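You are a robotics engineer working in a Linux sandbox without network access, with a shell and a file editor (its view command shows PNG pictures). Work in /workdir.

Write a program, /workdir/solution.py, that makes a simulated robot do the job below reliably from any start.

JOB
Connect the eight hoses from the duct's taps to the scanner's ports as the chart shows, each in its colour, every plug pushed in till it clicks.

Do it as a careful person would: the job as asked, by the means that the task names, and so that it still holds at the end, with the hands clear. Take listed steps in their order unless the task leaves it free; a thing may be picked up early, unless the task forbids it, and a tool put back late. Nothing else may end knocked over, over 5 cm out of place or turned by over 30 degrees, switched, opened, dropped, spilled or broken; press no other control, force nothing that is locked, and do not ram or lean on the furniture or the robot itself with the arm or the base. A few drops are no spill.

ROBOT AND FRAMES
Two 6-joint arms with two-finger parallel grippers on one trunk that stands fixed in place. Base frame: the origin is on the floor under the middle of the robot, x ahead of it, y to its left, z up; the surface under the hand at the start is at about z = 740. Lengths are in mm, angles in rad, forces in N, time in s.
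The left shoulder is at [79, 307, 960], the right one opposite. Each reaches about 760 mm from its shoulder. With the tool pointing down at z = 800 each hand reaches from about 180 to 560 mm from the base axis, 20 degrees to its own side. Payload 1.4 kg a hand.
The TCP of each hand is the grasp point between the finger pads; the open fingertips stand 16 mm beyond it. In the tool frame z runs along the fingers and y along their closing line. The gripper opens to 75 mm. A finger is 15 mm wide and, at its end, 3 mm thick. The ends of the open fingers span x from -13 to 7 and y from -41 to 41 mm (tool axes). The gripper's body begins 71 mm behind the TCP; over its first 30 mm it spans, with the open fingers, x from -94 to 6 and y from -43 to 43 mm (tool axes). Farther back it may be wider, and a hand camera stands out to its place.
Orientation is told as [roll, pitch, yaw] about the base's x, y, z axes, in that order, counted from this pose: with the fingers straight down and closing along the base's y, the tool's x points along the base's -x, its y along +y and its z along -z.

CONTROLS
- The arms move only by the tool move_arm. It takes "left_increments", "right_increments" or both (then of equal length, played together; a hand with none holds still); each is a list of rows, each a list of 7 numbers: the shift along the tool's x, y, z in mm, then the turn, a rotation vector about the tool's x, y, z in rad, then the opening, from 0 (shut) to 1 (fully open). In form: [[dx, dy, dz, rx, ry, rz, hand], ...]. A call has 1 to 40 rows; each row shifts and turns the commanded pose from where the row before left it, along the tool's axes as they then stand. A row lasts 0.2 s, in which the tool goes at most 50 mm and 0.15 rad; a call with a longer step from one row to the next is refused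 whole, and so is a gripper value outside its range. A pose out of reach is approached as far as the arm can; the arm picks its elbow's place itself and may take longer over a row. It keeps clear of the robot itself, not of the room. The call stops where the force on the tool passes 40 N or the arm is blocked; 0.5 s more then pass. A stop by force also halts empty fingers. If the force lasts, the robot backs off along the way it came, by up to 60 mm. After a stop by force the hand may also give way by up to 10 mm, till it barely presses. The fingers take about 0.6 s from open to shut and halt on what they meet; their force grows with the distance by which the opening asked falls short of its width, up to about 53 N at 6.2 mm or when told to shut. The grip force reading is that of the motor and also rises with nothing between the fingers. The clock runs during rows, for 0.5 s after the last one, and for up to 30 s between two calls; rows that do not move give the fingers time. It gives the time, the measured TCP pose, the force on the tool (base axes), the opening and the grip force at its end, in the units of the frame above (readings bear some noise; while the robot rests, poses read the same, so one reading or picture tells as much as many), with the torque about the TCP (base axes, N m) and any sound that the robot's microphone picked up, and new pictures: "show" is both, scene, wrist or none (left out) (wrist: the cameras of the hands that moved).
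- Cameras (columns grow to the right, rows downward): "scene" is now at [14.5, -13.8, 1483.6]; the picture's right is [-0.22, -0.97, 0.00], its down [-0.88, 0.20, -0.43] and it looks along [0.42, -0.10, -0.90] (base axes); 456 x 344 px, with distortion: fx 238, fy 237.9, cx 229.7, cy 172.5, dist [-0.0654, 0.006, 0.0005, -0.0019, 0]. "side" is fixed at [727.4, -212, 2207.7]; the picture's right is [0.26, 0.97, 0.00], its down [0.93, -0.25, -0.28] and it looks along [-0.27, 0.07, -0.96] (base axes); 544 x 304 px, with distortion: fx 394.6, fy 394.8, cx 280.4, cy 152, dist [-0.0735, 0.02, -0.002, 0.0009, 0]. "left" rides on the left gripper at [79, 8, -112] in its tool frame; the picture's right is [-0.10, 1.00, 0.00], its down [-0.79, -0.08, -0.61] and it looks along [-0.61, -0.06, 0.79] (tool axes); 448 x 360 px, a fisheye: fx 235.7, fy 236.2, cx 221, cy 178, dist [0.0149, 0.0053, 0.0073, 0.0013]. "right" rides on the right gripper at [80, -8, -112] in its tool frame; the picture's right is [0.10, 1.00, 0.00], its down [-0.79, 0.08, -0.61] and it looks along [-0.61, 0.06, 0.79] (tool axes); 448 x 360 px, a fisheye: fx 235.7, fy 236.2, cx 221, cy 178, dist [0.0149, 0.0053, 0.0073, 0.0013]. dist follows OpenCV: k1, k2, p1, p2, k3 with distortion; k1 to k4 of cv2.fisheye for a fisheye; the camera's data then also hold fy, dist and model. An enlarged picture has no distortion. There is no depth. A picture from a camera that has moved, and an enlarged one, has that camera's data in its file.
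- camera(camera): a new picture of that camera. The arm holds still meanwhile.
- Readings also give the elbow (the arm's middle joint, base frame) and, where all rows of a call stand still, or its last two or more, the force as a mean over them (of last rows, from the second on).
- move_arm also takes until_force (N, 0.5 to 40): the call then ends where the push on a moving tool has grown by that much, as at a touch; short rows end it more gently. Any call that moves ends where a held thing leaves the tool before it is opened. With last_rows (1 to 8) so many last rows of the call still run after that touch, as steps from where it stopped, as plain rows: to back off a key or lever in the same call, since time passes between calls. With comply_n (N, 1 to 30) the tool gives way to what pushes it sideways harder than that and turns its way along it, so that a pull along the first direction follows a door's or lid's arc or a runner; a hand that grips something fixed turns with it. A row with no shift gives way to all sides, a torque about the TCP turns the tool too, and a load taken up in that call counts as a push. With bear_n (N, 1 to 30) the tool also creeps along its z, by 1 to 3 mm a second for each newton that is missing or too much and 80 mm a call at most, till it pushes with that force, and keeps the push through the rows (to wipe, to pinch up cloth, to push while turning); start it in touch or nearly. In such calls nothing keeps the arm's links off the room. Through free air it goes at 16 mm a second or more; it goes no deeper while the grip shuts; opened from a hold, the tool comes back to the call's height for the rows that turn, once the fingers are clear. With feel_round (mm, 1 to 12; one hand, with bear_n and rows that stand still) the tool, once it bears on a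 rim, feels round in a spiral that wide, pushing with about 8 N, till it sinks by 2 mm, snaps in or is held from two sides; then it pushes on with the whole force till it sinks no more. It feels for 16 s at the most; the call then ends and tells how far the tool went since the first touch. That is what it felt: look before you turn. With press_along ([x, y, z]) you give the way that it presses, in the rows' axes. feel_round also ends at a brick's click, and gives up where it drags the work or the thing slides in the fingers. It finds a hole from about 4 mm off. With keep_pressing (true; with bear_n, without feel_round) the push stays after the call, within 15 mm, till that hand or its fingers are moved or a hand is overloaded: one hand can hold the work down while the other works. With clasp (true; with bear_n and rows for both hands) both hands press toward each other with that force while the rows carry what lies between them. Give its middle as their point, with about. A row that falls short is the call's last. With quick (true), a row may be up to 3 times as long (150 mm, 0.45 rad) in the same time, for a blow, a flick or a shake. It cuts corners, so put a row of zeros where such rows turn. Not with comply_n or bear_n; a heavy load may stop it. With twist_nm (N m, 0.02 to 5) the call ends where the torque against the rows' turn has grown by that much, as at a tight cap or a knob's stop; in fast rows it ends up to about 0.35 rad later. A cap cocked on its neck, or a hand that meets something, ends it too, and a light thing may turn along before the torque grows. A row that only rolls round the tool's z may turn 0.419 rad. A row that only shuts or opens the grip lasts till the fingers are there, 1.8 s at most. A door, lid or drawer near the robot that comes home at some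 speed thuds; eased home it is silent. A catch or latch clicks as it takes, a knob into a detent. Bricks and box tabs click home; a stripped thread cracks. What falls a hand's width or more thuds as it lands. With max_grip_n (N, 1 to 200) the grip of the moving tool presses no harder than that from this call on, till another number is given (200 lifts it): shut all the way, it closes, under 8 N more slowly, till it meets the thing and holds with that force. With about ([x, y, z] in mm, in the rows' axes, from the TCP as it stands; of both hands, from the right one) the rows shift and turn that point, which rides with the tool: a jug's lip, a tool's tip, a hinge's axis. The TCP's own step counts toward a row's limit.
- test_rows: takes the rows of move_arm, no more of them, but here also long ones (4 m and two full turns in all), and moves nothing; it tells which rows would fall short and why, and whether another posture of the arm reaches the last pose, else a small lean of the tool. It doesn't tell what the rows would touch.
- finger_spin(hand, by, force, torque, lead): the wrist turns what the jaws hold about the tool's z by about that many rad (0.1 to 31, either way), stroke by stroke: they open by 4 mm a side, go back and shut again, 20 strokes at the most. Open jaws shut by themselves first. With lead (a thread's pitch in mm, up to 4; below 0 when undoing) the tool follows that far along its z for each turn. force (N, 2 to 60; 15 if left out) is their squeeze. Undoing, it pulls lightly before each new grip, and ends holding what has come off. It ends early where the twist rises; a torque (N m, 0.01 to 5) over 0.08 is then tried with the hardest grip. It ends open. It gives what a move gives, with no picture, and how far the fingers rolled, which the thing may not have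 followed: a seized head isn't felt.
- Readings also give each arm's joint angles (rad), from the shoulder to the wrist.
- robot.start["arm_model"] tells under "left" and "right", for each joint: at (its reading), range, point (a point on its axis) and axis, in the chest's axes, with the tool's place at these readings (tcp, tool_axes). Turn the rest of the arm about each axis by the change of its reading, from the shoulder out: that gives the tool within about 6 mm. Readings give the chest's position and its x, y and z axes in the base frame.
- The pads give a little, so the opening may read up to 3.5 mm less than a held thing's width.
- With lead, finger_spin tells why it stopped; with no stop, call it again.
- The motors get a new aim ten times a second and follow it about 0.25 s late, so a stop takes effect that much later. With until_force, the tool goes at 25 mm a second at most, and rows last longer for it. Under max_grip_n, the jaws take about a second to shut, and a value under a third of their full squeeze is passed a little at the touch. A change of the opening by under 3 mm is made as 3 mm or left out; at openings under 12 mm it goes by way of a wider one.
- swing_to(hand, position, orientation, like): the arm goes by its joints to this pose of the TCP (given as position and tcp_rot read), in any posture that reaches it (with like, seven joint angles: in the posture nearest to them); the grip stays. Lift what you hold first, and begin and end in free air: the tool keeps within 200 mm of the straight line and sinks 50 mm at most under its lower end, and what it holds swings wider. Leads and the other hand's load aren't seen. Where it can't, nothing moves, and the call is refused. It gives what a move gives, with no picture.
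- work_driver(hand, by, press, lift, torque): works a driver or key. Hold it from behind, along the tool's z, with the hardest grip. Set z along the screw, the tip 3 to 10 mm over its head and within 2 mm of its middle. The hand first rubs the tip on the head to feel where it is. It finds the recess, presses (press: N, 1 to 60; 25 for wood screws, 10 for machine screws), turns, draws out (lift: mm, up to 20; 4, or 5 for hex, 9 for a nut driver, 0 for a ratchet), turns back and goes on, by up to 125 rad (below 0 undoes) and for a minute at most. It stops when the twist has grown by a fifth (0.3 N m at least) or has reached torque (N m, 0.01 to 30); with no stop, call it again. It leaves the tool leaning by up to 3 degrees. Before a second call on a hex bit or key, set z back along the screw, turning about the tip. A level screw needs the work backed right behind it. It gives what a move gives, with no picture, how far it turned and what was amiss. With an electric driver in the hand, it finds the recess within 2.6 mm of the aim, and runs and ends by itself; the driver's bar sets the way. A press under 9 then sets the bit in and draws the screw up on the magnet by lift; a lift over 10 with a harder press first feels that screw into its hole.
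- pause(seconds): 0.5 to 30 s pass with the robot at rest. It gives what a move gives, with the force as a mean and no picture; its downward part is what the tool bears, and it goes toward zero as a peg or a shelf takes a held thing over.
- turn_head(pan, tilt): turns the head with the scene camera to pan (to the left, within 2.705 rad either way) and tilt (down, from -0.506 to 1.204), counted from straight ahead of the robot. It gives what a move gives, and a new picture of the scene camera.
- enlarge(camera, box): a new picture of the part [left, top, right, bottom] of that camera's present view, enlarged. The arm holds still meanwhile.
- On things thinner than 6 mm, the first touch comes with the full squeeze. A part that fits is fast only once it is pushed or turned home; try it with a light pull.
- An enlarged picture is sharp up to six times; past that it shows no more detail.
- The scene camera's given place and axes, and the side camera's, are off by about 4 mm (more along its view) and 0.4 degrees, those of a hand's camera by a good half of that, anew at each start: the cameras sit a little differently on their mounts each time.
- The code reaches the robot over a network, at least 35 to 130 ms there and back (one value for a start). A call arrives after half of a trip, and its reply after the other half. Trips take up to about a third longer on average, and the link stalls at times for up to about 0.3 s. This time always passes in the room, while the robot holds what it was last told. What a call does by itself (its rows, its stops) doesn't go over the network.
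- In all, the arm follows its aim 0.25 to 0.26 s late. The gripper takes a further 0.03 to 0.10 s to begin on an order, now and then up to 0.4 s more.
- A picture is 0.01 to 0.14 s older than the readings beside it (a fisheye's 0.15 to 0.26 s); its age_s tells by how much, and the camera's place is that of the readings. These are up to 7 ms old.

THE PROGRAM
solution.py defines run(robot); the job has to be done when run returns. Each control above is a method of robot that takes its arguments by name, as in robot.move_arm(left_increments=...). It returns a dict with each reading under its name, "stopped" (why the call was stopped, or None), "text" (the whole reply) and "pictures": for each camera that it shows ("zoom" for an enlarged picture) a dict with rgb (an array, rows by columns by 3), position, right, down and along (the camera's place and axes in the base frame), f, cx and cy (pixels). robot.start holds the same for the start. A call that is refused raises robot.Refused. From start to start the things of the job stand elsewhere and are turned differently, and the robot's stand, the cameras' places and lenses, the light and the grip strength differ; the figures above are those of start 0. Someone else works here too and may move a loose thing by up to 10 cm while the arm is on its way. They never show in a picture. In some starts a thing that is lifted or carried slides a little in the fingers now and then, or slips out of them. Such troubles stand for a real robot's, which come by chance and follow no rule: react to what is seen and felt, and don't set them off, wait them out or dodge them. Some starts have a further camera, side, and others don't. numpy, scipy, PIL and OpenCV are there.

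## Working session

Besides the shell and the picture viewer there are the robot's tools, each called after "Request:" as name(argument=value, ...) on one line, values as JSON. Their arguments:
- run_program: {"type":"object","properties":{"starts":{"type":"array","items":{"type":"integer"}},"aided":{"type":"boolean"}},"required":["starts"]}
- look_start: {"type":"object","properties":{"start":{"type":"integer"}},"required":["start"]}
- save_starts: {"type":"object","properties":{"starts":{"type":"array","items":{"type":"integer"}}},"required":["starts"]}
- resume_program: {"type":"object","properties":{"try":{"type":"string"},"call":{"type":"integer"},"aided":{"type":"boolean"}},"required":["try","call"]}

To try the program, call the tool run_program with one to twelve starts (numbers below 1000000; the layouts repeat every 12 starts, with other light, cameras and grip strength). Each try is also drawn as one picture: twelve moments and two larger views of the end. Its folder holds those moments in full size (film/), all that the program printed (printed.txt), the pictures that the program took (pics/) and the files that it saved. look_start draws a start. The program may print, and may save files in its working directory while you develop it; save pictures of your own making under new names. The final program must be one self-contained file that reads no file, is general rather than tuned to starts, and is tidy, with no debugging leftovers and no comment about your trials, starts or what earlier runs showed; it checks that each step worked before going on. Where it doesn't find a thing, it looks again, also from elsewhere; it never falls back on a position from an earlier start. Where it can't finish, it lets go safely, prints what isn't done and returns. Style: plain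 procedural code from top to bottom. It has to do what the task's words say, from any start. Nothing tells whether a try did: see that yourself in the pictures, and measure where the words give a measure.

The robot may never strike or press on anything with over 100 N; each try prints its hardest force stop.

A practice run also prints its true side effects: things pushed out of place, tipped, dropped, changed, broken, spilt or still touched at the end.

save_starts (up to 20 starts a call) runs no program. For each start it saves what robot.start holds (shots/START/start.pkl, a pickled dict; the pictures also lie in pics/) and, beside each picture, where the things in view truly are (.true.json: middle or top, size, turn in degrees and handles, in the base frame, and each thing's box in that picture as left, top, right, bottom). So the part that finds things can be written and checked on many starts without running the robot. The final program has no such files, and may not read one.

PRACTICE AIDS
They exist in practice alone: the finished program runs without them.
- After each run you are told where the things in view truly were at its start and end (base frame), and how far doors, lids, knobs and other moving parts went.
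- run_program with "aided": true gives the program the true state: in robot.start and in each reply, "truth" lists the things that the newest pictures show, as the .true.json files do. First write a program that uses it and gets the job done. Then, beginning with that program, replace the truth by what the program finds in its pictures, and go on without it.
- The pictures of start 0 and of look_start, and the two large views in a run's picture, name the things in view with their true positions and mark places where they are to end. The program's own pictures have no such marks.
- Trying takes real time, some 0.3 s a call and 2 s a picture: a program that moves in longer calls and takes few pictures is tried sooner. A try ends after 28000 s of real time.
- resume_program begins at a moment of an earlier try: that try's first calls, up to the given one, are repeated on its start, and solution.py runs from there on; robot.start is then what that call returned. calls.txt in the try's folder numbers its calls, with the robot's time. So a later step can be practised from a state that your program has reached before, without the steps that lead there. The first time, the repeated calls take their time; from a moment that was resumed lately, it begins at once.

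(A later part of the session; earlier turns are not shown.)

View /workdir/tmp/m.png

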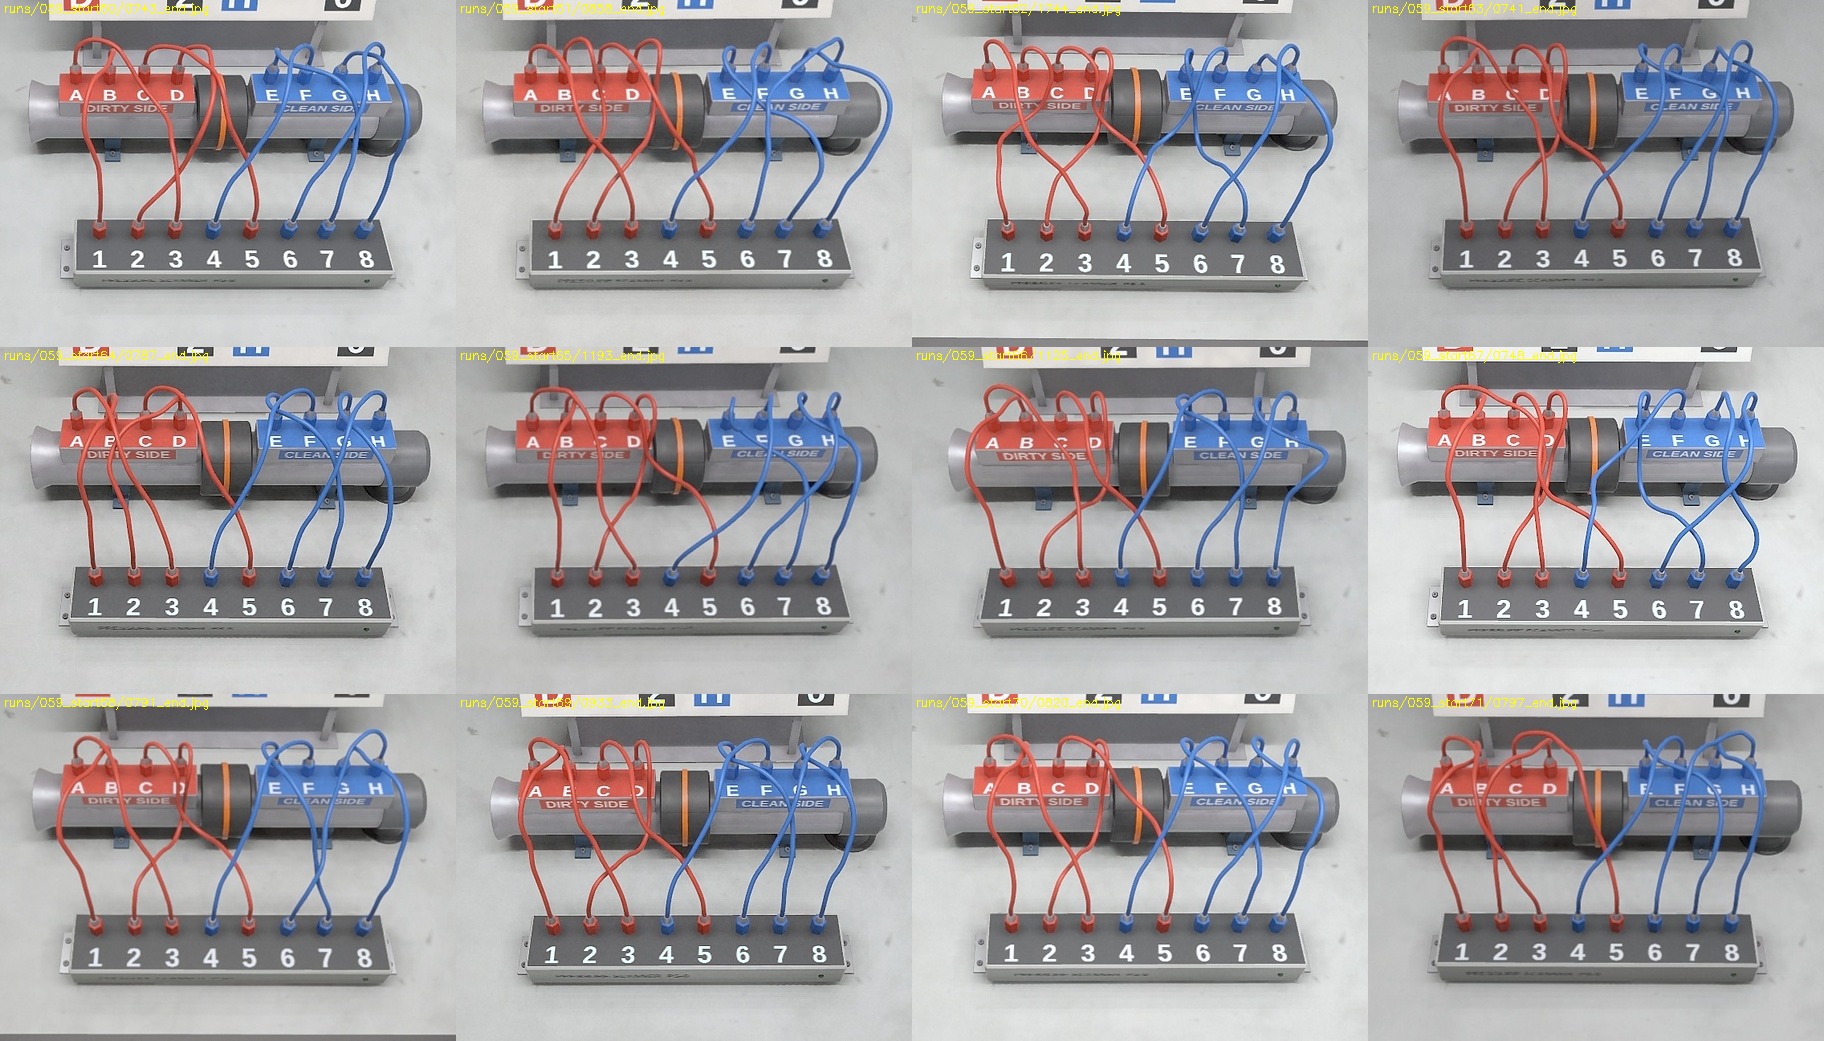

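```bash
cd /workdir; wc -l src/*.py; cat dev/build.py; cat src/p1_geom.py src/p2_motion.py
```

```text
   73 src/dev.py
  134 src/p1_geom.py
  316 src/p2_motion.py
  146 src/p3_rig.py
  195 src/p4_plugs.py
   73 src/p5_plates.py
  207 src/p6_grips.py
  337 src/p7_table.py
  330 src/p8_insert.py
  150 src/p9_main.py
 1961 total
"""build.py [-final] [-v] [-r RUN CALL] last_part.py"""
import sys, glob, base64, re
a=sys.argv[1:]; final='-final' in a
parts=sorted(glob.glob('/workdir/src/p[0-9]_*.py'))
extra=[x for x in a if x.endswith('.py')]
src='\n'.join(open(p).read().rstrip('\n')+'\n' for p in parts)
if final:
    src='\n'.join(l for l in src.split('\n') if not l.rstrip().endswith('# DEV'))
    src=re.sub(r'\n{4,}','\n\n\n',src)
else:
    src+='\n'+open('/workdir/src/dev.py').read()
    if '-v' in a: src+='VERBOSE = True\n'
    if '-r' in a:
        i=a.index('-r'); b=open('/workdir/runs/%s/state_%04d.bin'%(a[i+1],int(a[i+2])),'rb').read()
        src+='RESUME = (%d, %r)\n'%(int(a[i+2]),base64.b64encode(b))
    for e in extra: src+='\n'+open(e).read()
compile(src,'solution.py','exec')
open('/workdir/solution.py','w').write(src); print(len(src.split('\n')),'lines')
"""Connects the eight test hoses from the duct's taps to the scanner's ports.

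The head camera finds the rig and reads the chart. One hand picks a hose up by a plug, the other
takes the plug that hangs down, and each hand aims its plug by its own camera and pushes it home.
Lengths are in mm, angles in rad unless a name or comment says degrees.
"""
import itertools

import cv2
import numpy as np
from scipy.optimize import linear_sum_assignment
from scipy.spatial.transform import Rotation

SIDE = {"left": 1, "right": -1}
OTHER = {"left": "right", "right": "left"}
UP = np.array([0.0, 0.0, 1.0])
TABLE = 740.0

# The rig, in its own frame: origin on the table under the middle of the port row, x toward the duct.
PORTS = {str(i + 1): np.array([0.0, 147.0 - 42 * i, 40.0]) for i in range(8)}
TAPS = {name: np.array([168.0, y, 108.0])
        for name, y in zip("ABCDEFGH", (175, 135, 95, 55, -55, -95, -135, -175))}
HOLES = {**PORTS, **TAPS}
# The flat tops that hold the holes: the holes' names and the bounds in x and y.
PLATES = {"scanner": ("12345678", (-42, 16, -171, 171)),
          "red": ("ABCD", (138.5, 178, 39, 191)),
          "blue": ("EFGH", (138.5, 178, -191, -39))}


# ---------------------------------------------------------------- geometry

def unit(v):
    v = np.asarray(v, float)
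    return v / np.linalg.norm(v)


def turn(vector):
    """Rotation matrix of a rotation vector."""
    return cv2.Rodrigues(np.asarray(vector, float))[0]


def turn_vector(matrix):
    return Rotation.from_matrix(matrix).as_rotvec()


def turn_onto(a, b):
    """The smallest rotation that takes direction a to direction b."""
    axis = np.cross(a, b)
    return turn(axis / max(np.linalg.norm(axis), 1e-9) * np.arctan2(np.linalg.norm(axis), np.dot(a, b)))


def angle_between(a, b):
    """In degrees."""
    return np.degrees(np.arctan2(np.linalg.norm(np.cross(a, b)), np.dot(a, b)))


def level(degrees):
    """The horizontal direction with this bearing."""
    return np.array([np.cos(np.radians(degrees)), np.sin(np.radians(degrees)), 0.0])


def tool_axes(heading, tilt):
    """Tool axes with the fingers leaning by tilt toward heading (degrees); the camera is on the other side."""
    return turn(UP * np.radians(heading)) @ turn([0, -np.radians(tilt), 0]) @ np.diag([-1.0, 1.0, -1.0])


def camera_axes(pic):
    return np.array([pic["right"], pic["down"], pic["along"]], float).T


def project(pic, points):
    """Pixels at which a picture shows these points."""
    c = (np.asarray(points, float) - np.asarray(pic["position"], float)) @ camera_axes(pic)
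    k = pic.get("dist")
    if pic.get("model") == "fisheye":
        r = np.maximum(np.hypot(c[..., 0], c[..., 1]), 1e-9)
        t = np.arctan2(r, c[..., 2])
        scale = t * (1 + k[0] * t**2 + k[1] * t**4 + k[2] * t**6 + k[3] * t**8) / r
        x, y = c[..., 0] * scale, c[..., 1] * scale
    else:
        depth = np.maximum(c[..., 2], 1e-3)
        x, y = c[..., 0] / depth, c[..., 1] / depth
        if k is not None:
            r2 = np.minimum(x * x + y * y, 3.0)
            radial = 1 + k[0] * r2 + k[1] * r2**2 + k[4] * r2**3
            x, y = (x * radial + 2 * k[2] * x * y + k[3] * (r2 + 2 * x * x),
                    y * radial + 2 * k[3] * x * y + k[2] * (r2 + 2 * y * y))
    return np.stack([pic["f"] * x + pic["cx"], pic.get("fy", pic["f"]) * y + pic["cy"]], -1)


def sight_line(pic, pixel):
    """Direction in which an enlarged (undistorted) picture looks at this pixel."""
    x, y = (pixel[0] - pic["cx"]) / pic["f"], (pixel[1] - pic["cy"]) / pic.get("fy", pic["f"])
    return unit(camera_axes(pic) @ [x, y, 1.0])


def sample(image, pixels):
    """The image's values at these pixels (rows by columns by 2); zero outside."""
    pixels = np.clip(pixels, -9999, 9999).astype(np.float32)
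    return cv2.remap(image.astype(np.float32), pixels[..., 0], pixels[..., 1], cv2.INTER_LINEAR)


def grid(bounds, step, z):
    """Points of a level plane; rows run along x and columns along y."""
    x, y = np.meshgrid(np.arange(bounds[0], bounds[1] + step / 2, step),
                       np.arange(bounds[2], bounds[3] + step / 2, step), indexing="ij")
    return np.stack([x, y, np.full_like(x, z, dtype=float)], -1)


def placed(frame, points):
    """Points given in a frame (origin, axes), in the base frame."""
    return frame[0] + np.asarray(points, float) @ frame[1].T


def solve(residuals, x, scale, pull, rounds=10):
    """Gauss-Newton from x. Residuals well over scale count for little; pull draws x toward zero."""
    for _ in range(rounds):
        here = residuals(x)
        slopes = np.array([(residuals(x + d) - here) / 0.02 for d in np.eye(len(x)) * 0.02])
        weighted = slopes / (1 + (here / scale)**2) / len(here)
        step = np.linalg.solve(weighted @ slopes.T + pull**2 * np.eye(len(x)), weighted @ here + pull**2 * x)
        x = x - step / max(abs(step).max(), 1)
        if abs(step).max() < 0.01:
            break
    return x


def blur(image, sigma):
    return cv2.GaussianBlur(image, (0, 0), sigma)


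def disc(diameter):
    return cv2.getStructuringElement(cv2.MORPH_ELLIPSE, (diameter, diameter))


# ---------------------------------------------------------------- the arms

# Joints, in this order: bearing, shoulder, elbow bend, wrist pitch, wrist yaw, roll.
LOW = np.array([-2.5, -1.53, 0.15, -1.53, -1.53, -2.05])
HIGH = np.array([2.5, 2.05, 2.81, 1.53, 1.53, 2.05])
UPPER_ARM, FOREARM, WRIST_LINK, WRIST_TO_TCP = 263.9, 252.1, 74.0, np.array([44.0, 0.0, 166.3])
STIFFNESS = np.array([80.0, 80.0, 80.0, 10.0, 10.0, 10.0])          # N m per rad
FRICTION = np.array([0.0045, 0.009, 0.008, 0.010, 0.006, 0.006])    # lead at which a joint starts to move

LINK = {}     # the robot and its newest readings
STATE = {}    # what the program has commanded and found out


class Trouble(Exception):
    """A step has failed."""


def call(control, **arguments):
    try:
        reply = getattr(LINK["robot"], control)(**arguments)
    except LINK["robot"].Refused as refusal:
        raise Trouble(f"{control} was refused: {refusal}") from None
    dev_call(control, arguments, reply)  # DEV
    if "left_position" in reply:
        LINK["readings"] = reply
    return reply


def reading(hand, name):
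    return LINK["readings"][f"{hand}_{name}"]


def pose(hand):
    """The measured place and axes of the tool."""
    axes = Rotation.from_euler("xyz", reading(hand, "tcp_rot")).as_matrix() @ np.diag([-1.0, 1.0, -1.0])
    return np.array(reading(hand, "position"), float), axes


def arm_base(hand):
    return np.array([60.0, 300.0 * SIDE[hand], 960.0])


def arm_pose(hand, q):
    """The tool's place and axes at these joint angles."""
    ahead = level(np.degrees(q[0]))
    pitch = q[1] + q[2] + q[3] + 0.24
    upper, fore, link, normal = (np.sin(a) * ahead + np.cos(a) * UP
                                 for a in (q[1], q[1] + q[2], pitch, pitch - np.pi / 2))
    z = np.cos(q[4]) * link + np.sin(q[4]) * np.array([-ahead[1], ahead[0], 0.0])
    x = -turn(-z * q[5]) @ normal
    axes = np.column_stack([x, np.cross(z, x), z])
    wrist = arm_base(hand) + 20 * ahead + UPPER_ARM * upper + FOREARM * fore + WRIST_LINK * link
    return wrist + axes @ WRIST_TO_TCP, axes


def arm_joints(hand, position, axes):
    """The joint angles for a tool pose; out of reach, the elbow comes out straight."""
    wrist = position - axes @ WRIST_TO_TCP - arm_base(hand)
    bearing = np.arctan2(wrist[1], wrist[0])
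    ahead = level(np.degrees(bearing))
    z = axes[:, 2]
    pitch = np.arctan2(z @ ahead, z[2]) % (2 * np.pi)
    out, high = wrist @ ahead - 20 - WRIST_LINK * np.sin(pitch), wrist[2] - WRIST_LINK * np.cos(pitch)
    bend = np.arccos(np.clip((out**2 + high**2 - UPPER_ARM**2 - FOREARM**2) / (2 * UPPER_ARM * FOREARM), -1, 1))
    shoulder = np.arctan2(out, high) - np.arctan2(FOREARM * np.sin(bend), UPPER_ARM + FOREARM * np.cos(bend))
    normal = np.sin(pitch) * UP - np.cos(pitch) * ahead
    yaw = np.arcsin(np.clip(z[1] * ahead[0] - z[0] * ahead[1], -1, 1))
    roll = np.arctan2(-normal @ axes[:, 1], -normal @ axes[:, 0])
    return np.array([bearing, shoulder, bend, pitch - shoulder - bend - 0.24, yaw, roll])


def joints(hand):
    return arm_joints(hand, *pose(hand))


def slack(hand, position, axes):
    """How far the nearest joint is from its limit in this pose; below zero it is out of reach."""
    q = arm_joints(hand, position, axes)
    return min((q - LOW).min(), (HIGH - q).min())


def jacobian(hand, q, point):
    """How a point that rides with the tool moves, in mm per rad of each joint (3 by 6)."""
    position, axes = arm_pose(hand, q)
    local = axes.T @ (point - position)
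    return np.column_stack([(placed(arm_pose(hand, q + d), local) - point) / 1e-4 for d in np.eye(6) * 1e-4])


def rows_between(hand, before, after, count):
    """So many rows of move_arm that lead the commanded joints from one aim to the next."""
    poses = [arm_pose(hand, q) for q in np.linspace(before, after, count + 1)]
    return [[*map(float, r0.T @ (p1 - p0)), *map(float, turn_vector(r0.T @ r1)), STATE["opening"][hand]]
            for (p0, r0), (p1, r1) in zip(poses, poses[1:])]


def swing(hand, position, axes, **options):
    """Takes a hand to a pose by its joints, which leaves it with a known command."""
    angles = Rotation.from_matrix(axes @ np.diag([-1.0, 1.0, -1.0])).as_euler("xyz")
    reply = call("swing_to", hand=hand, position=position.tolist(), orientation=angles.tolist(), **options)
    STATE["aim"][hand] = arm_joints(hand, position, axes)
    if reply["stopped"]:
        STATE["aim"] = {hand: joints(hand) for hand in SIDE}
    STATE["sag"][hand] = np.zeros(6)
    log("  swung", hand, np.round(1000 * (STATE["aim"][hand] - joints(hand))))  # DEV


def settle(hand):
    """Makes a hand's present pose its command, which is unknown after a move that fell short."""
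    try:
        swing(hand, *pose(hand), like=list(reading(hand, "joint angles")))
    except Trouble:
        log("NOTE not settled")  # DEV
        STATE["aim"][hand] = joints(hand) + STATE["sag"][hand]


def play(aims, **options):
    """Leads the commanded joints of one or both hands through lists of aims, one row each if they are near."""
    rows = {hand: [] for hand in aims}
    longest = np.array([44, 0.135]) * (3 if options.get("quick") else 1)
    for k in range(len(next(iter(aims.values())))):
        for count in itertools.count(1):
            steps = {hand: rows_between(hand, ([STATE["aim"][hand]] + aims[hand])[k], aims[hand][k], count) for hand in aims}
            if (np.linalg.norm(np.array(list(steps.values()))[..., :6].reshape(-1, 2, 3), axis=2) <= longest).all():
                break
        rows = {hand: rows[hand] + steps[hand] for hand in aims}
    for first in range(0, len(next(iter(rows.values()))), 40):
        reply = call("move_arm", **{f"{hand}_increments": rows[hand][first:first + 40] for hand in aims}, **options)
        if reply["stopped"]:
            STATE["aim"] = {hand: joints(hand) for hand in SIDE}
            return reply
        if "out of reach" in reply["text"]:
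            for hand in aims:
                settle(hand)
            return {**reply, "stopped": "out of reach"}
    STATE["aim"].update({hand: aims[hand][-1] for hand in aims})
    return reply


def move(goals, speed=170.0, **options):
    """Moves hands straight to their goals (place, axes), each joint's command leading by its friction and sag."""
    if any(slack(hand, *goal) < min(0, slack(hand, *pose(hand))) for hand, goal in goals.items()):
        raise Trouble("a place is out of reach")
    starts = {hand: pose(hand) for hand in goals}
    turns = {hand: turn_vector(starts[hand][1].T @ goals[hand][1]) for hand in goals}
    length = max(max(np.linalg.norm(goals[hand][0] - starts[hand][0]), 300 * np.linalg.norm(turns[hand]))
                 for hand in goals)
    shares = np.linspace(0, 1, int(length / (0.2 * speed)) + 2)
    aims, begins, ways = {}, {}, {}
    for hand, (position, axes) in starts.items():
        path = np.array([arm_joints(hand, position + s * (goals[hand][0] - position), axes @ turn(s * turns[hand]))
                         for s in shares])
        if (path[1:] < LOW).any() or (path[1:] > HIGH).any() or abs(np.diff(path, axis=0)).max() > 0.5:
            path = np.linspace(path[0], path[-1], len(shares))
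        way = np.clip(np.diff(path, axis=0) / 0.001, -1, 1)
        aims[hand] = list(np.clip(path[1:] + STATE["sag"][hand] + way * FRICTION, LOW, HIGH))
        aims[hand] += aims[hand][-1:] * 2
        begins[hand], ways[hand] = path[0], way[-1]
    reply = play(aims, **options)
    for hand in goals:
        if not reply["stopped"]:
            note_sag(hand, begins[hand], ways[hand])
        dev_move(hand, goals[hand])  # DEV
    return reply


def note_sag(hand, before, way):
    """Learns from a move by how much the joints rest off their command, friction aside."""
    q = joints(hand)
    lag = STATE["aim"][hand] - q
    sag = STATE["sag"][hand]
    moved = (abs(q - before) > 0.003) & (abs(way) == 1)
    sag = np.where(moved, sag + 0.7 * (lag - way * FRICTION - sag), np.clip(sag, lag - FRICTION, lag + FRICTION))
    STATE["sag"][hand] = np.clip(sag, -0.03, 0.03)


def grip(hand, opening):
    """Sets the fingers' opening (mm) and returns the width that they come to."""
    STATE["opening"][hand] = opening / 75
    play({hand: [STATE["aim"][hand]]})
    return reading(hand, "grip_width")


def arm_bearing(hand, position):
    """The bearing (degrees) of a place from the arm's base."""
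    away = position - arm_base(hand)
    return np.degrees(np.arctan2(away[1], away[0]))


def in_line(hand, position, tilt, roll=0.0):
    """A pose in which the tool leans away from the arm's base by tilt and is rolled clockwise by roll (degrees)."""
    position = np.array(position, float)
    return position, tool_axes(arm_bearing(hand, position), tilt) @ turn(UP * np.radians(roll))


def shifted(hand, way):
    """The present pose, shifted as far along this way as the arm reaches."""
    position, axes = pose(hand)
    shares = [share for share in np.linspace(0, 1, 21) if slack(hand, position + share * way, axes) > 0.05]
    return position + max(shares, default=0.0) * way, axes


def within_reach(hand, position, axes):
    """This pose, drawn back toward the arm's base if it is too far off."""
    nearer = [position - back * level(arm_bearing(hand, position)) for back in range(0, 250, 10)]
    return next((place for place in nearer if slack(hand, place, axes) > 0.1), position), axes


def rise(hand, height):
    """The pose straight above the present one, as near to this height as the arm reaches."""
    return shifted(hand, UP * max(height - pose(hand)[0][2], 0))


def park(*hands):
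    """Takes hands up and out to their sides, out of the head camera's view, and gives them a known command."""
    homes = {hand: in_line(hand, (190, 560 * SIDE[hand], 1020), 15) for hand in hands}
    homes = {hand: home for hand, home in homes.items() if np.linalg.norm(home[0] - pose(hand)[0]) > 20}
    lifts = {hand: rise(hand, 1010) for hand in homes if pose(hand)[0][2] < 980}
    for goals in (lifts, homes):
        if goals:
            move(goals, 220)
    for hand, home in homes.items():
        swing(hand, *home)


# ---------------------------------------------------------------- taking pictures

def turn_head(pan, tilt):
    STATE["head"] = call("turn_head", pan=float(pan), tilt=float(tilt))["pictures"]["scene"]
    return balanced("scene", STATE["head"])


def balanced(camera, pic):
    """A picture without its camera's colour cast and mounting error."""
    shift = pose(camera)[1] @ STATE["mount error"][camera] if camera in SIDE else 0.0
    return {**pic, "rgb": pic["rgb"] * STATE["gains"][camera], "position": np.array(pic["position"], float) + shift}


def hand_camera(hand):
    """The hand camera's data where the hand now is, without a picture."""
    position, axes = pose(hand)
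    lens, place, mount = STATE["mount"][hand]
    right, down, along = (axes @ mount).T
    return {**lens, "position": position + axes @ (place + STATE["mount error"][hand]),
            "right": right, "down": down, "along": along}


def close_up(camera, points, margin=0.0):
    """An enlarged picture that holds these points with a margin (mm) round them."""
    view = STATE["head"] if camera == "scene" else hand_camera(camera)
    full = np.array(view["rgb"].shape[1::-1], float)
    shape = full / full[0] if camera == "scene" else np.ones(2)
    points = np.reshape(points, (-1, 1, 3)) + margin * np.r_[camera_axes(view).T[:2], -camera_axes(view).T[:2]]
    pixels = np.clip(project(view, points.reshape(-1, 3)), 0, full)
    size = shape * min(max(full[0] / 6, *(np.ptp(pixels, axis=0) / shape)), (full / shape).min())
    corner = np.clip((pixels.min(0) + pixels.max(0) - size) / 2, 0, full - size)
    reply = call("enlarge", camera=camera, box=[int(v) for v in (*corner, *(corner + size))])
    return balanced(camera, reply["pictures"]["zoom"])


def note_cast(camera, pic):
    """Takes the light parts of a picture, which are mostly table, for grey."""
    pixels = pic["rgb"].reshape(-1, 3).astype(np.float32)
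    light = pixels[(pixels.sum(1) >= np.percentile(pixels.sum(1), 50)) & (pixels.max(1) < 250)]
    grey = np.median(light / light.mean(1, keepdims=True), axis=0) if len(light) > 100 else np.ones(3)
    STATE["gains"][camera] = STATE["gains"][camera] / np.clip(grey, 0.8, 1.2).astype(np.float32)


def calibrate(hand):
    """Finds where a hand's camera truly sits from its view of the open fingertips against the table."""
    tool, tip = pose(hand), np.array([5.0, 39.5, 16.0])
    pic = close_up(hand, placed(tool, [tip, tip * (1, -1, 1)]), 19)
    note_cast(hand, pic)
    wedge = np.ones((70, 70), np.float32)
    cv2.fillPoly(wedge, [np.array([[45, 15], [53, 17], [62, 57], [61, 70], [3, 70], [39, 18]])], 0)
    window = tip + grid((-15, 15, -15, 15), 0.2, 0)[..., :2] @ [[-0.82, 0, -0.57], [0, -1, 0]] + (-4, 2, -3)
    across, sums = [], []
    for side in ((1, 1, 1), (1, -1, 1)):
        bright = sample(pic["rgb"].max(axis=2), project(pic, placed(tool, window * side)))
        dark = np.percentile(bright[bright > 0], 12)
        cell, score = peak(cv2.matchTemplate(np.clip(bright, dark, 1.5 * dark + 20), blur(wedge, 1.5),
                                             cv2.TM_CCOEFF_NORMED))
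        if score < 0.6:
            return False
        seen = placed(tool, sample(window, (cell[::-1] + (45, 15))[None, None])[0, 0] * side)
        ray = tool[1].T @ unit(seen - pic["position"])
        across.append(np.eye(3) - np.outer(ray, ray))
        sums.append(across[-1] @ (tip * side))
    error = np.linalg.solve(sum(across), sum(sums)) - STATE["mount"][hand][1]
    log("mount", hand, error, STATE["gains"][hand])  # DEV
    if np.linalg.norm(error) < 10:
        STATE["mount error"][hand] = error
    return np.linalg.norm(error) < 10


def begin(robot):
    """Takes the robot over and calibrates its cameras."""
    LINK.update(robot=robot, readings=robot.start)
    STATE.update({"aim": {}, "sag": {}, "opening": {}, "mount": {}, "mount error": {}, "held": {},
                  "gains": {camera: np.ones(3, np.float32) for camera in ("scene", *SIDE)},
                  "hole offset": {hand: 8 * UP for hand in SIDE}, "free spot": {hand: (420, 60) for hand in SIDE},
                  "done": [], "in seal": [], "clicked": set(), "failed at": []})
    note_cast("scene", robot.start["pictures"]["scene"])
    for hand in SIDE:
        position, axes = pose(hand)
        pic = robot.start["pictures"][hand]
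        STATE["aim"][hand] = joints(hand)
        STATE["sag"][hand] = np.zeros(6)
        STATE["opening"][hand] = 1.0
        STATE["mount"][hand] = (pic, axes.T @ (pic["position"] - position), axes.T @ camera_axes(pic))
        STATE["mount error"][hand] = np.zeros(3)
    hands = list(SIDE)
    for x, y in ((340, 430), (300, 480), (380, 400)):
        if hands:
            move({hand: in_line(hand, (x, y * SIDE[hand], 950), 0) for hand in hands})
        hands = [hand for hand in hands if not calibrate(hand)]
```

```bash
cd /workdir; cat src/p3_rig.py src/p4_plugs.py
```

```text
# ---------------------------------------------------------------- the rig and the chart

RIM = 7    # how much of a plate's surroundings is kept with its look


def tint(rgb, colour):
    """How strongly each pixel has a hose colour, whatever its brightness: 0 for grey, about 0.6 for a plug."""
    r, g, b = np.moveaxis(rgb.astype(np.float32), -1, 0)
    if colour == "red":
        return (r - g - abs(g - b)) / (r + g + 20)
    return (np.minimum(b - r, 2.5 * (b - g))) / (b + r + 20)


def whiteness(rgb):
    return rgb.min(axis=2).astype(np.float32)


def spot_rig(pic):
    """The rig's frame in a plain head picture: a red and a blue block behind a dark box. None if it isn't there."""
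    layers = [(np.clip(tint(pic["rgb"], colour) / 0.4, 0, 1), colour) for colour in ("red", "blue")]
    layers.append((np.clip(1.6 - 1.6 * pic["rgb"].max(axis=2) / np.percentile(pic["rgb"].max(axis=2), 70), 0, 1),
                   "scanner"))
    best = (0.0, None)
    for yaw in range(-21, 22, 3):
        axes = turn(UP * np.radians(yaw))
        origins = placed((UP * TABLE, axes), grid((120, 620, -440, 440), 4, 0))
        score = 1.0
        for layer, plate in layers:
            names, (x0, x1, y0, y1) = PLATES[plate]
            middle = axes @ [(x0 + x1) / 2, (y0 + y1) / 2, HOLES[names[0]][2]]
            top = sample(layer, project(pic, origins + middle))
            size = np.array([y1 - y0, x1 - x0], int) // 4
            inner, outer = cv2.blur(top, tuple(size)), cv2.blur(top, tuple(size + 12))
            rim = (outer * np.prod(size + 12) - inner * np.prod(size)) / (np.prod(size + 12) - np.prod(size))
            score = score * np.maximum(inner - rim, 0)
        if score.max() > best[0]:
            best = (score.max(), (origins.reshape(-1, 3)[score.argmax()], axes))
    log("rig score", best[0], best[1] and best[1][0])  # DEV
    return best[1] if best[0] > 0.02 else None


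def head_view(points, rows, columns):
    """What the head camera sees at a grid of points, pieced together from so many enlarged pictures."""
    strips = []
    for strip in np.array_split(points, rows):
        tiles = []
        for tile in np.array_split(strip, columns, axis=1):
            pic = close_up("scene", tile[::len(tile) - 1, ::tile.shape[1] - 1])
            tiles.append(sample(pic["rgb"], project(pic, tile)))
        strips.append(np.hstack(tiles))
    return np.vstack(strips)


def peak(score):
    """Row and column of the highest score, to a fraction of a pixel, and that score."""
    r, c = np.unravel_index(score[1:-1, 1:-1].argmax(), np.subtract(score.shape, 2))
    lines = score[r:r + 3, c + 1], score[r + 1, c:c + 3]
    fraction = [np.clip((b - a) / max(4 * m - 2 * a - 2 * b, 1e-9), -1, 1) for a, m, b in lines]
    return np.add((r + 1, c + 1), fraction), score[r + 1, c + 1]


def study_plate(rig, plate):
    """Finds a plate's holes in enlarged pictures; returns the frame that fits them and the plate's look."""
    names, bounds = PLATES[plate]
    holes = np.array([HOLES[name] for name in names])
    area = np.add(bounds, (-18, 18, -18, 18))
    white = whiteness(head_view(placed(rig, grid(area, 0.5, holes[0, 2])), 1, len(names) // 4))
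    radius = np.linalg.norm(grid((-7, 7, -7, 7), 0.5, 0), axis=2)
    ring = blur(np.select([radius < 3.2, radius < 4.1], [0.0, 1.0], 0.4).astype(np.float32), 1.0)
    score = np.pad(cv2.matchTemplate(white, ring, cv2.TM_CCOEFF_NORMED), 14)
    cells = ((holes[:, :2] - area[::2]) * 2).astype(int)
    spread = cv2.dilate(score, disc(7))
    cells += peak(sum(spread[r - 32:r + 33, c - 32:c + 33] for r, c in cells))[0].astype(int) - 32
    cells = np.clip(cells, 8, np.subtract(score.shape, 9))
    peaks = [peak(score[r - 8:r + 9, c - 8:c + 9]) for r, c in cells]
    log(plate, "holes", np.round([p[1] for p in peaks], 2))  # DEV
    if min(p[1] for p in peaks) < 0.3:
        raise Trouble(f"the holes of the {plate} plate are not all in view")
    found = (cells - 8 + [p[0] for p in peaks]) / 2 + area[::2]
    known, seen = holes[:, :2] @ [1, 1j], found @ [1, 1j]
    factor, offset = np.polyfit(known, seen, 1)
    log("   fit", abs(factor), np.degrees(np.angle(factor)), np.round(abs(factor * known + offset - seen), 2))  # DEV
    where = grid(np.add(bounds, (-RIM, RIM, -RIM, RIM)), 0.5, 0)[..., :2] @ [1, 1j] * factor + offset - area[::2] @ [1, 1j]
    look = sample(white, 2 * np.stack([where.imag, where.real], -1))
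    axes = rig[1] @ turn(UP * np.angle(factor))
    middle = placed(rig, [*found.mean(0), holes[0, 2]])
    return (middle - axes @ holes.mean(0), axes), look


def glyphs(white, heights):
    """The white signs of such heights (pixels) in an upright picture: (row, column, shape) of each."""
    white = np.clip(white, 0, 255).astype(np.uint8)
    mask = cv2.threshold(white, 0, 1, cv2.THRESH_OTSU)[1]
    _, labels, boxes, _ = cv2.connectedComponentsWithStats(mask, connectivity=4)
    signs = []
    for label, (x, y, w, h, size) in enumerate(boxes):
        if label and heights[0] <= h <= heights[1] and 0.2 * h < w < 1.4 * h and size > 0.25 * w * h:
            shape = blur(cv2.resize((labels[y:y + h, x:x + w] == label).astype(np.float32), (24, 24)), 1.2).ravel()
            signs.append((y + h / 2, x + w / 2, unit(shape - shape.mean() + 1e-6)))
    return signs


def read_chart(rig):
    """The chart's rows as (tap, port, colour); its signs are compared with those printed beside the holes."""
    known = {}
    for plate, (names, bounds) in PLATES.items():
        for name in names:
            row, column = ((HOLES[name][:2] - bounds[::2]) * 2).astype(int)
            top = STATE["look"][plate][2 * RIM:-2 * RIM, 2 * RIM:-2 * RIM]
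            signs = glyphs(top[2:row - 10, max(column - 32, 2):column + 30][::-1, ::-1], (16, 70))
            if not signs:
                raise Trouble(f"the sign of hole {name} is not in view")
            known[name] = min(signs, key=lambda sign: abs(sign[1] - 30))[2]
    board = placed((np.array([288.0, 0, 40]), turn([0, np.radians(-69), 0])), grid((20, 290, -220, 220), 1, 0))
    rgb = head_view(placed(rig, board), 1, 1)[::-1, ::-1]
    letters, digits = [], []
    for row, column, shape in glyphs(whiteness(rgb), (24, 48)):
        tile = rgb[max(int(row) - 18, 0):int(row) + 18, max(int(column) - 20, 0):int(column) + 20]
        shares = {colour: (tint(tile, colour) > 0.25).mean() for colour in ("red", "blue")}
        colour = max(shares, key=shares.get)
        (letters if shares[colour] > 0.25 else digits).append((row, column, shape, colour))
    if len(letters) != len(TAPS) or len(digits) != len(PORTS):
        raise Trouble("the chart is not wholly in view")
    taps, ports = ([list(names)[k] for k in linear_sum_assignment(
        [[-sign[2] @ known[name] for name in names] for sign in signs])[1]]
        for signs, names in ((letters, TAPS), (digits, PORTS)))
    log("chart", np.round([s[2] @ known[n] for s, n in zip(letters + digits, taps + ports)], 2))  # DEV
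    apart = [[5 * abs(d[0] - l[0]) + (d[1] - l[1] if d[1] > l[1] else 9999) ** 1.1 for d in digits] for l in letters]
    return [(taps[i], ports[j], letters[i][3]) for i, j in zip(*linear_sum_assignment(apart))]


def study_rig():
    """Finds the rig, keeps the frame and look of each plate, and returns the chart's rows."""
    trouble = Trouble("the rig is not in view")
    for pan, tilt in ((0, 0.95), (0.3, 0.85), (-0.3, 0.85), (0, 1.1), (0, 0.7)):
        rig = spot_rig(turn_head(pan, tilt))
        if rig is not None:
            try:
                studied = {plate: study_plate(rig, plate) for plate in PLATES}
                STATE["frame"] = {plate: frame for plate, (frame, _) in studied.items()}
                STATE["look"] = {plate: look for plate, (_, look) in studied.items()}
                return read_chart(STATE["frame"]["scanner"])
            except Trouble as error:
                trouble = error
    raise trouble

# ---------------------------------------------------------------- seeing plugs

LOOKS_LARGER = 1.025    # than its nominal size, in a picture


def around(x, radius, degrees):
    return LOOKS_LARGER * np.array([x, radius * np.cos(np.radians(degrees)), radius * np.sin(np.radians(degrees))])


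def prism(sections, sides=12):
    """Corners of a solid about the x axis, from its (x, radius) sections."""
    return np.array([around(x, radius, 360 * k / sides) for x, radius in sections for k in range(sides)])


# A plug in its own frame: origin in the middle of the coloured six-sided body, x toward the pin, a flat facing z.
BODY = prism([(-11.0, 7.0), (-10.0, 8.0), (10.0, 8.0), (11.0, 7.0)], 6)
COLLAR = prism([(11.0, 5.8), (12.5, 5.8)])
PIN = prism([(12.5, 3.0), (23.6, 3.0), (25.0, 2.1)])
CONE = prism([(-11.0, 4.5), (-14.0, 4.5), (-20.0, 3.0)])
STUB = prism([(-20.0, 2.25), (-28.0, 2.25)])
TIP = around(25.0, 0.0, 0.0)
LYING = TABLE + 7.0


def plug_axes(pin, facing):
    """Axes of a plug with this pin direction and one flat turned as near as may be to facing."""
    side = unit(np.cross(facing, pin))
    return np.column_stack([unit(pin), side, np.cross(unit(pin), side)])


def colour_share(rgb, colour, scale):
    """From 0 to 1: whether each pixel (so many to the mm) shows a hose colour; a pale gleam on a plug counts too."""
    strength = tint(rgb, colour)
    share = np.clip((strength - 0.12) / 0.2, 0, 1)
    enclosed = cv2.morphologyEx(share, cv2.MORPH_CLOSE, disc(2 * int(5 * scale) + 1))
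    return np.maximum(share, np.minimum(enclosed, (strength - 0.05) / 0.06))


def coloured(pic, colour, place):
    """A picture shrunk to at most 3.7 pixels to the mm at this place, with its share of a hose colour."""
    scale = pic["f"] / np.linalg.norm(place - pic["position"])
    factor = min(3.7 / scale, 1.0)
    rgb = cv2.resize(pic["rgb"], None, fx=factor, fy=factor, interpolation=cv2.INTER_AREA)
    return {**pic, "rgb": rgb, "share": colour_share(rgb, colour, scale * factor), "f": pic["f"] * factor,
            "cx": (pic["cx"] + 0.5) * factor - 0.5, "cy": (pic["cy"] + 0.5) * factor - 0.5}


def outside(pic, points, pixels):
    """How far pixels lie outside the outline of a convex solid; below zero inside it."""
    flat = project(pic, points)
    hull = flat[cv2.convexHull(flat.astype(np.float32), returnPoints=False).ravel()]
    edges = np.roll(hull, -1, axis=0) - hull
    normals = edges[:, ::-1] * (1, -1) / np.maximum(np.linalg.norm(edges, axis=1), 1e-9)[:, None]
    return (pixels @ normals.T - (hull * normals).sum(1)).max(1)


def drawn(pic, plug, pixels, soft):
    """Where a plug in this pose would show its colour."""
    def cover(part):
        return 0.5 - 0.5 * np.tanh(outside(pic, placed(plug, part), pixels) / soft)
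    body, stub = cover(BODY), cover(STUB)
    end_on = (np.asarray(pic["position"]) - plug[0]) @ plug[1][:, 0]
    if end_on > 11:
        body *= (1 - cover(COLLAR)) * (1 - cover(PIN))
    elif end_on < -11:
        body *= 1 - cover(CONE)
    return np.maximum(body, stub if end_on < 0 else stub * (1 - cover(CONE)))


def fit_plug(pic, guesses, spread):
    """The plug pose near the best of the guesses that explains the coloured pixels, and its misfit.

    spread is how far the pose may stray from the guess: along the picture's axes (mm), then about the plug's (degrees).
    """
    share, scale = pic["share"], pic["f"] / ((guesses[0][0] - pic["position"]) @ camera_axes(pic)[:, 2])
    every = np.argwhere(np.ones_like(share))[:, ::-1]
    near = every[np.linalg.norm(every - project(pic, guesses[0][0]), axis=1) < 30 * scale]
    near = near[::len(near) // 2500 + 1]
    seen = blur(share, scale)[near[:, 1], near[:, 0]]
    guess = min(guesses, key=lambda plug: np.sum((drawn(pic, plug, near, 1.3 * scale) - seen) ** 2))

    def posed(x):
        return guess[0] + camera_axes(pic) @ (x * spread)[:3], guess[1] @ turn(np.radians(x * spread)[3:])

    x = np.zeros(6)
    for soft in (1.5 * scale, max(0.4 * scale, 0.9)):
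        edge = np.min([outside(pic, placed(posed(x), part), every) for part in (BODY, PIN, CONE, STUB)], axis=0)
        pixels = every[(edge < 2.5 * soft) & (edge > -max(4 * soft, 4 * scale))]
        pixels = pixels[::len(pixels) // 2500 + 1]
        if len(pixels) < 50:
            return guess, 1.0
        seen = blur(share, 0.75 * soft)[pixels[:, 1], pixels[:, 0]]
        x = solve(lambda x: drawn(pic, posed(x), pixels, soft) - seen, x, 0.4, 0.02)
    plug = posed(x)
    pixels = every[np.minimum(outside(pic, placed(plug, BODY), every) - 1.5 * scale,
                              outside(pic, placed(plug, np.r_[PIN, STUB]), every)) < 0]
    error = abs(drawn(pic, plug, pixels, 0.9) - share[pixels[:, 1], pixels[:, 0]])
    return plug, float(np.mean(error)) if len(error) > 50 else 1.0


def plug_edges(pic, plug):
    """Short pieces of the edges that a camera sees of a plug between the fingers: their ends in the plug's frame."""
    eye = (pic["position"] - plug[0]) @ plug[1]
    front = np.degrees(np.arctan2(eye[2], eye[1]))
    pieces = []
    for (x0, r0), (x1, r1) in (((13, 3), (15.2, 3)), ((15.2, 3), (17.4, 3)), ((20.6, 3), (23.3, 3)),
                               ((11.4, 5.8), (12.3, 5.8)), ((-11.7, 4.5), (-13.6, 4.5)), ((-15, 4.25), (-19, 3.25))):
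        pieces += [(around(x0, r0, front + side), around(x1, r1, front + side)) for side in (-88, 88)]
    for x, radius in ((25, 2.1), (23.6, 3), (12.5, 5.8), (-20, 3)):
        pieces += [(around(x, radius, front + a), around(x, radius, front + a + 40)) for a in (-60, -20, 20)]
    for corner in range(0, 360, 60):
        if np.cos(np.radians(corner - front)) > 0.65:
            pieces += [(around(x, 8, corner), around(x + 4.5, 8, corner)) for x in (-9, -4.5, 0, 4.5)]
        if np.cos(np.radians(corner + 30 - front)) > 0.3:
            for x, radius in ((-11, 7), (-10, 8), (10, 8), (11, 7)):
                marks_along = np.linspace(around(x, radius, corner), around(x, radius, corner + 60), 9)
                pieces += [(marks_along[1], marks_along[4]), (marks_along[4], marks_along[7])]
    return np.array(pieces)


def refine_plug(pic, plug, spread):
    """Lays a plug's edges on those of the picture; returns the pose and how well they meet (0 to 1)."""
    scale = pic["f"] / np.linalg.norm(plug[0] - pic["position"])
    image = blur(np.sqrt(np.maximum(pic["rgb"], 0).astype(np.float32) + 4), 0.7)

    def posed(x):
        return plug[0] + camera_axes(pic) @ (x * spread)[:3], plug[1] @ turn(np.radians(x * spread)[3:])

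    x = np.zeros(6)
    for reach in (0.8, 0.6, 0.4, 0.3, 0.25):
        pieces = plug_edges(pic, posed(x))
        ends = project(pic, placed(posed(x), pieces))
        along = ends[:, 1] - ends[:, 0]
        normals = along[:, ::-1] * (1, -1) / np.linalg.norm(along, axis=1)[:, None]
        offsets = np.linspace(-2, 2, 61) * reach * scale
        lines = ends[:, 0, None] + normals[:, None] * offsets[:, None]
        profiles = np.mean([sample(image, lines + s * along[:, None]) for s in np.linspace(0, 1, 9)], axis=0)
        slopes = np.linalg.norm(np.gradient(profiles, offsets, axis=1), axis=2)
        crest = (slopes >= np.roll(slopes, 1, 1)) & (slopes >= np.roll(slopes, -1, 1))
        best = (crest * np.sqrt(slopes) * np.exp(-0.5 * (offsets / (reach * scale))**2)).argmax(1)
        weights = np.minimum(slopes[np.arange(len(best)), best] * scale / 2, 1)
        targets = ends.mean(1) + normals * offsets[best, None]

        def gaps(x):
            return ((project(pic, placed(posed(x), pieces.mean(1))) - targets) * normals).sum(1) / scale

        x = solve(lambda x: weights * gaps(x), x, 0.35 * reach, 0.015, rounds=4)
    STATE["edges"] = pieces, gaps(x), weights, targets, normals  # DEV
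    return posed(x), float(np.mean(weights * np.exp(-0.5 * (gaps(x) / 0.12)**2)))


def lumps(share, radius):
    """Middles (pixels) and half widths of the coloured patches that are thicker than twice this radius."""
    depth = cv2.distanceTransform(np.pad(share > 0.5, 1).astype(np.uint8), cv2.DIST_L2, 5)[1:-1, 1:-1]
    smooth = blur(depth, 0.7 * radius)
    tops = (smooth == cv2.dilate(smooth, disc(2 * int(1.5 * radius) + 1))) & (depth > radius)
    return [(np.array([c, r], float), depth[r, c]) for r, c in np.argwhere(tops)]


def sharpened(pic, plug, depths=(-4, 0, 4), leans=(0,)):
    """The best edge fit from starts that are shifted along the view (mm) and leant toward it (degrees)."""
    view = unit(plug[0] - pic["position"])
    starts = [(plug[0] + view * depth + plug[1][:, 0] * shift,
               turn(unit(np.cross(view, plug[1][:, 0])) * np.radians(lean)) @ plug[1] @ turn([np.radians(roll), 0, 0]))
              for depth, lean, shift, roll in itertools.product(depths, leans, (-0.7, 0.7), (-20, 0, 20))]
    spread = [2, 2, 5, 8, 6, 3]
    return refine_plug(pic, max((refine_plug(pic, start, spread) for start in starts), key=lambda fit: fit[1])[0], spread)


def lying_plugs(pic, spread):
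    """The plugs that lie on the table in a picture, each with its misfit."""
    found = []
    for pixel, _ in lumps(pic["share"], 4.8 * pic["f"] / (pic["position"][2] - LYING) * max(-pic["along"][2], 0.5)):
        ray = sight_line(pic, pixel)
        if ray[2] < -0.3:
            middle = pic["position"] + ray * (LYING - pic["position"][2]) / ray[2]
            guesses = [(middle, plug_axes(level(bearing), UP)) for bearing in range(0, 360, 12)]
            found.append(fit_plug(pic, guesses, spread))
    return [(plug, misfit) for plug, misfit in found if misfit < 0.27]


def hanging_plugs(pic, expected, reach):
    """The plugs that hang within reach (mm) of a place in a picture, each with its misfit."""
    found = []
    along = camera_axes(pic)[:, 2]
    for pixel, half_width in lumps(pic["share"], 5.5 * pic["f"] / ((expected - pic["position"]) @ along + reach)):
        ray = sight_line(pic, pixel)
        middle = pic["position"] + ray / (ray @ along) * pic["f"] * 7.6 / half_width
        if np.linalg.norm(middle - expected) < reach + 25:
            across = unit(np.cross(ray, UP))
            guesses = [(middle, plug_axes(turn(np.radians(ray * swing + across * lean)) @ -UP, ray) @ turn([roll, 0, 0]))
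                       for swing in range(-60, 61, 12) for lean in (-18, 0, 18) for roll in (0, np.pi / 6)]
            found.append(fit_plug(pic, guesses, [4, 4, 15, 15, 15, 15]))
    return [(plug, misfit) for plug, misfit in found if misfit < 0.27 and np.linalg.norm(plug[0] - expected) < reach]
```

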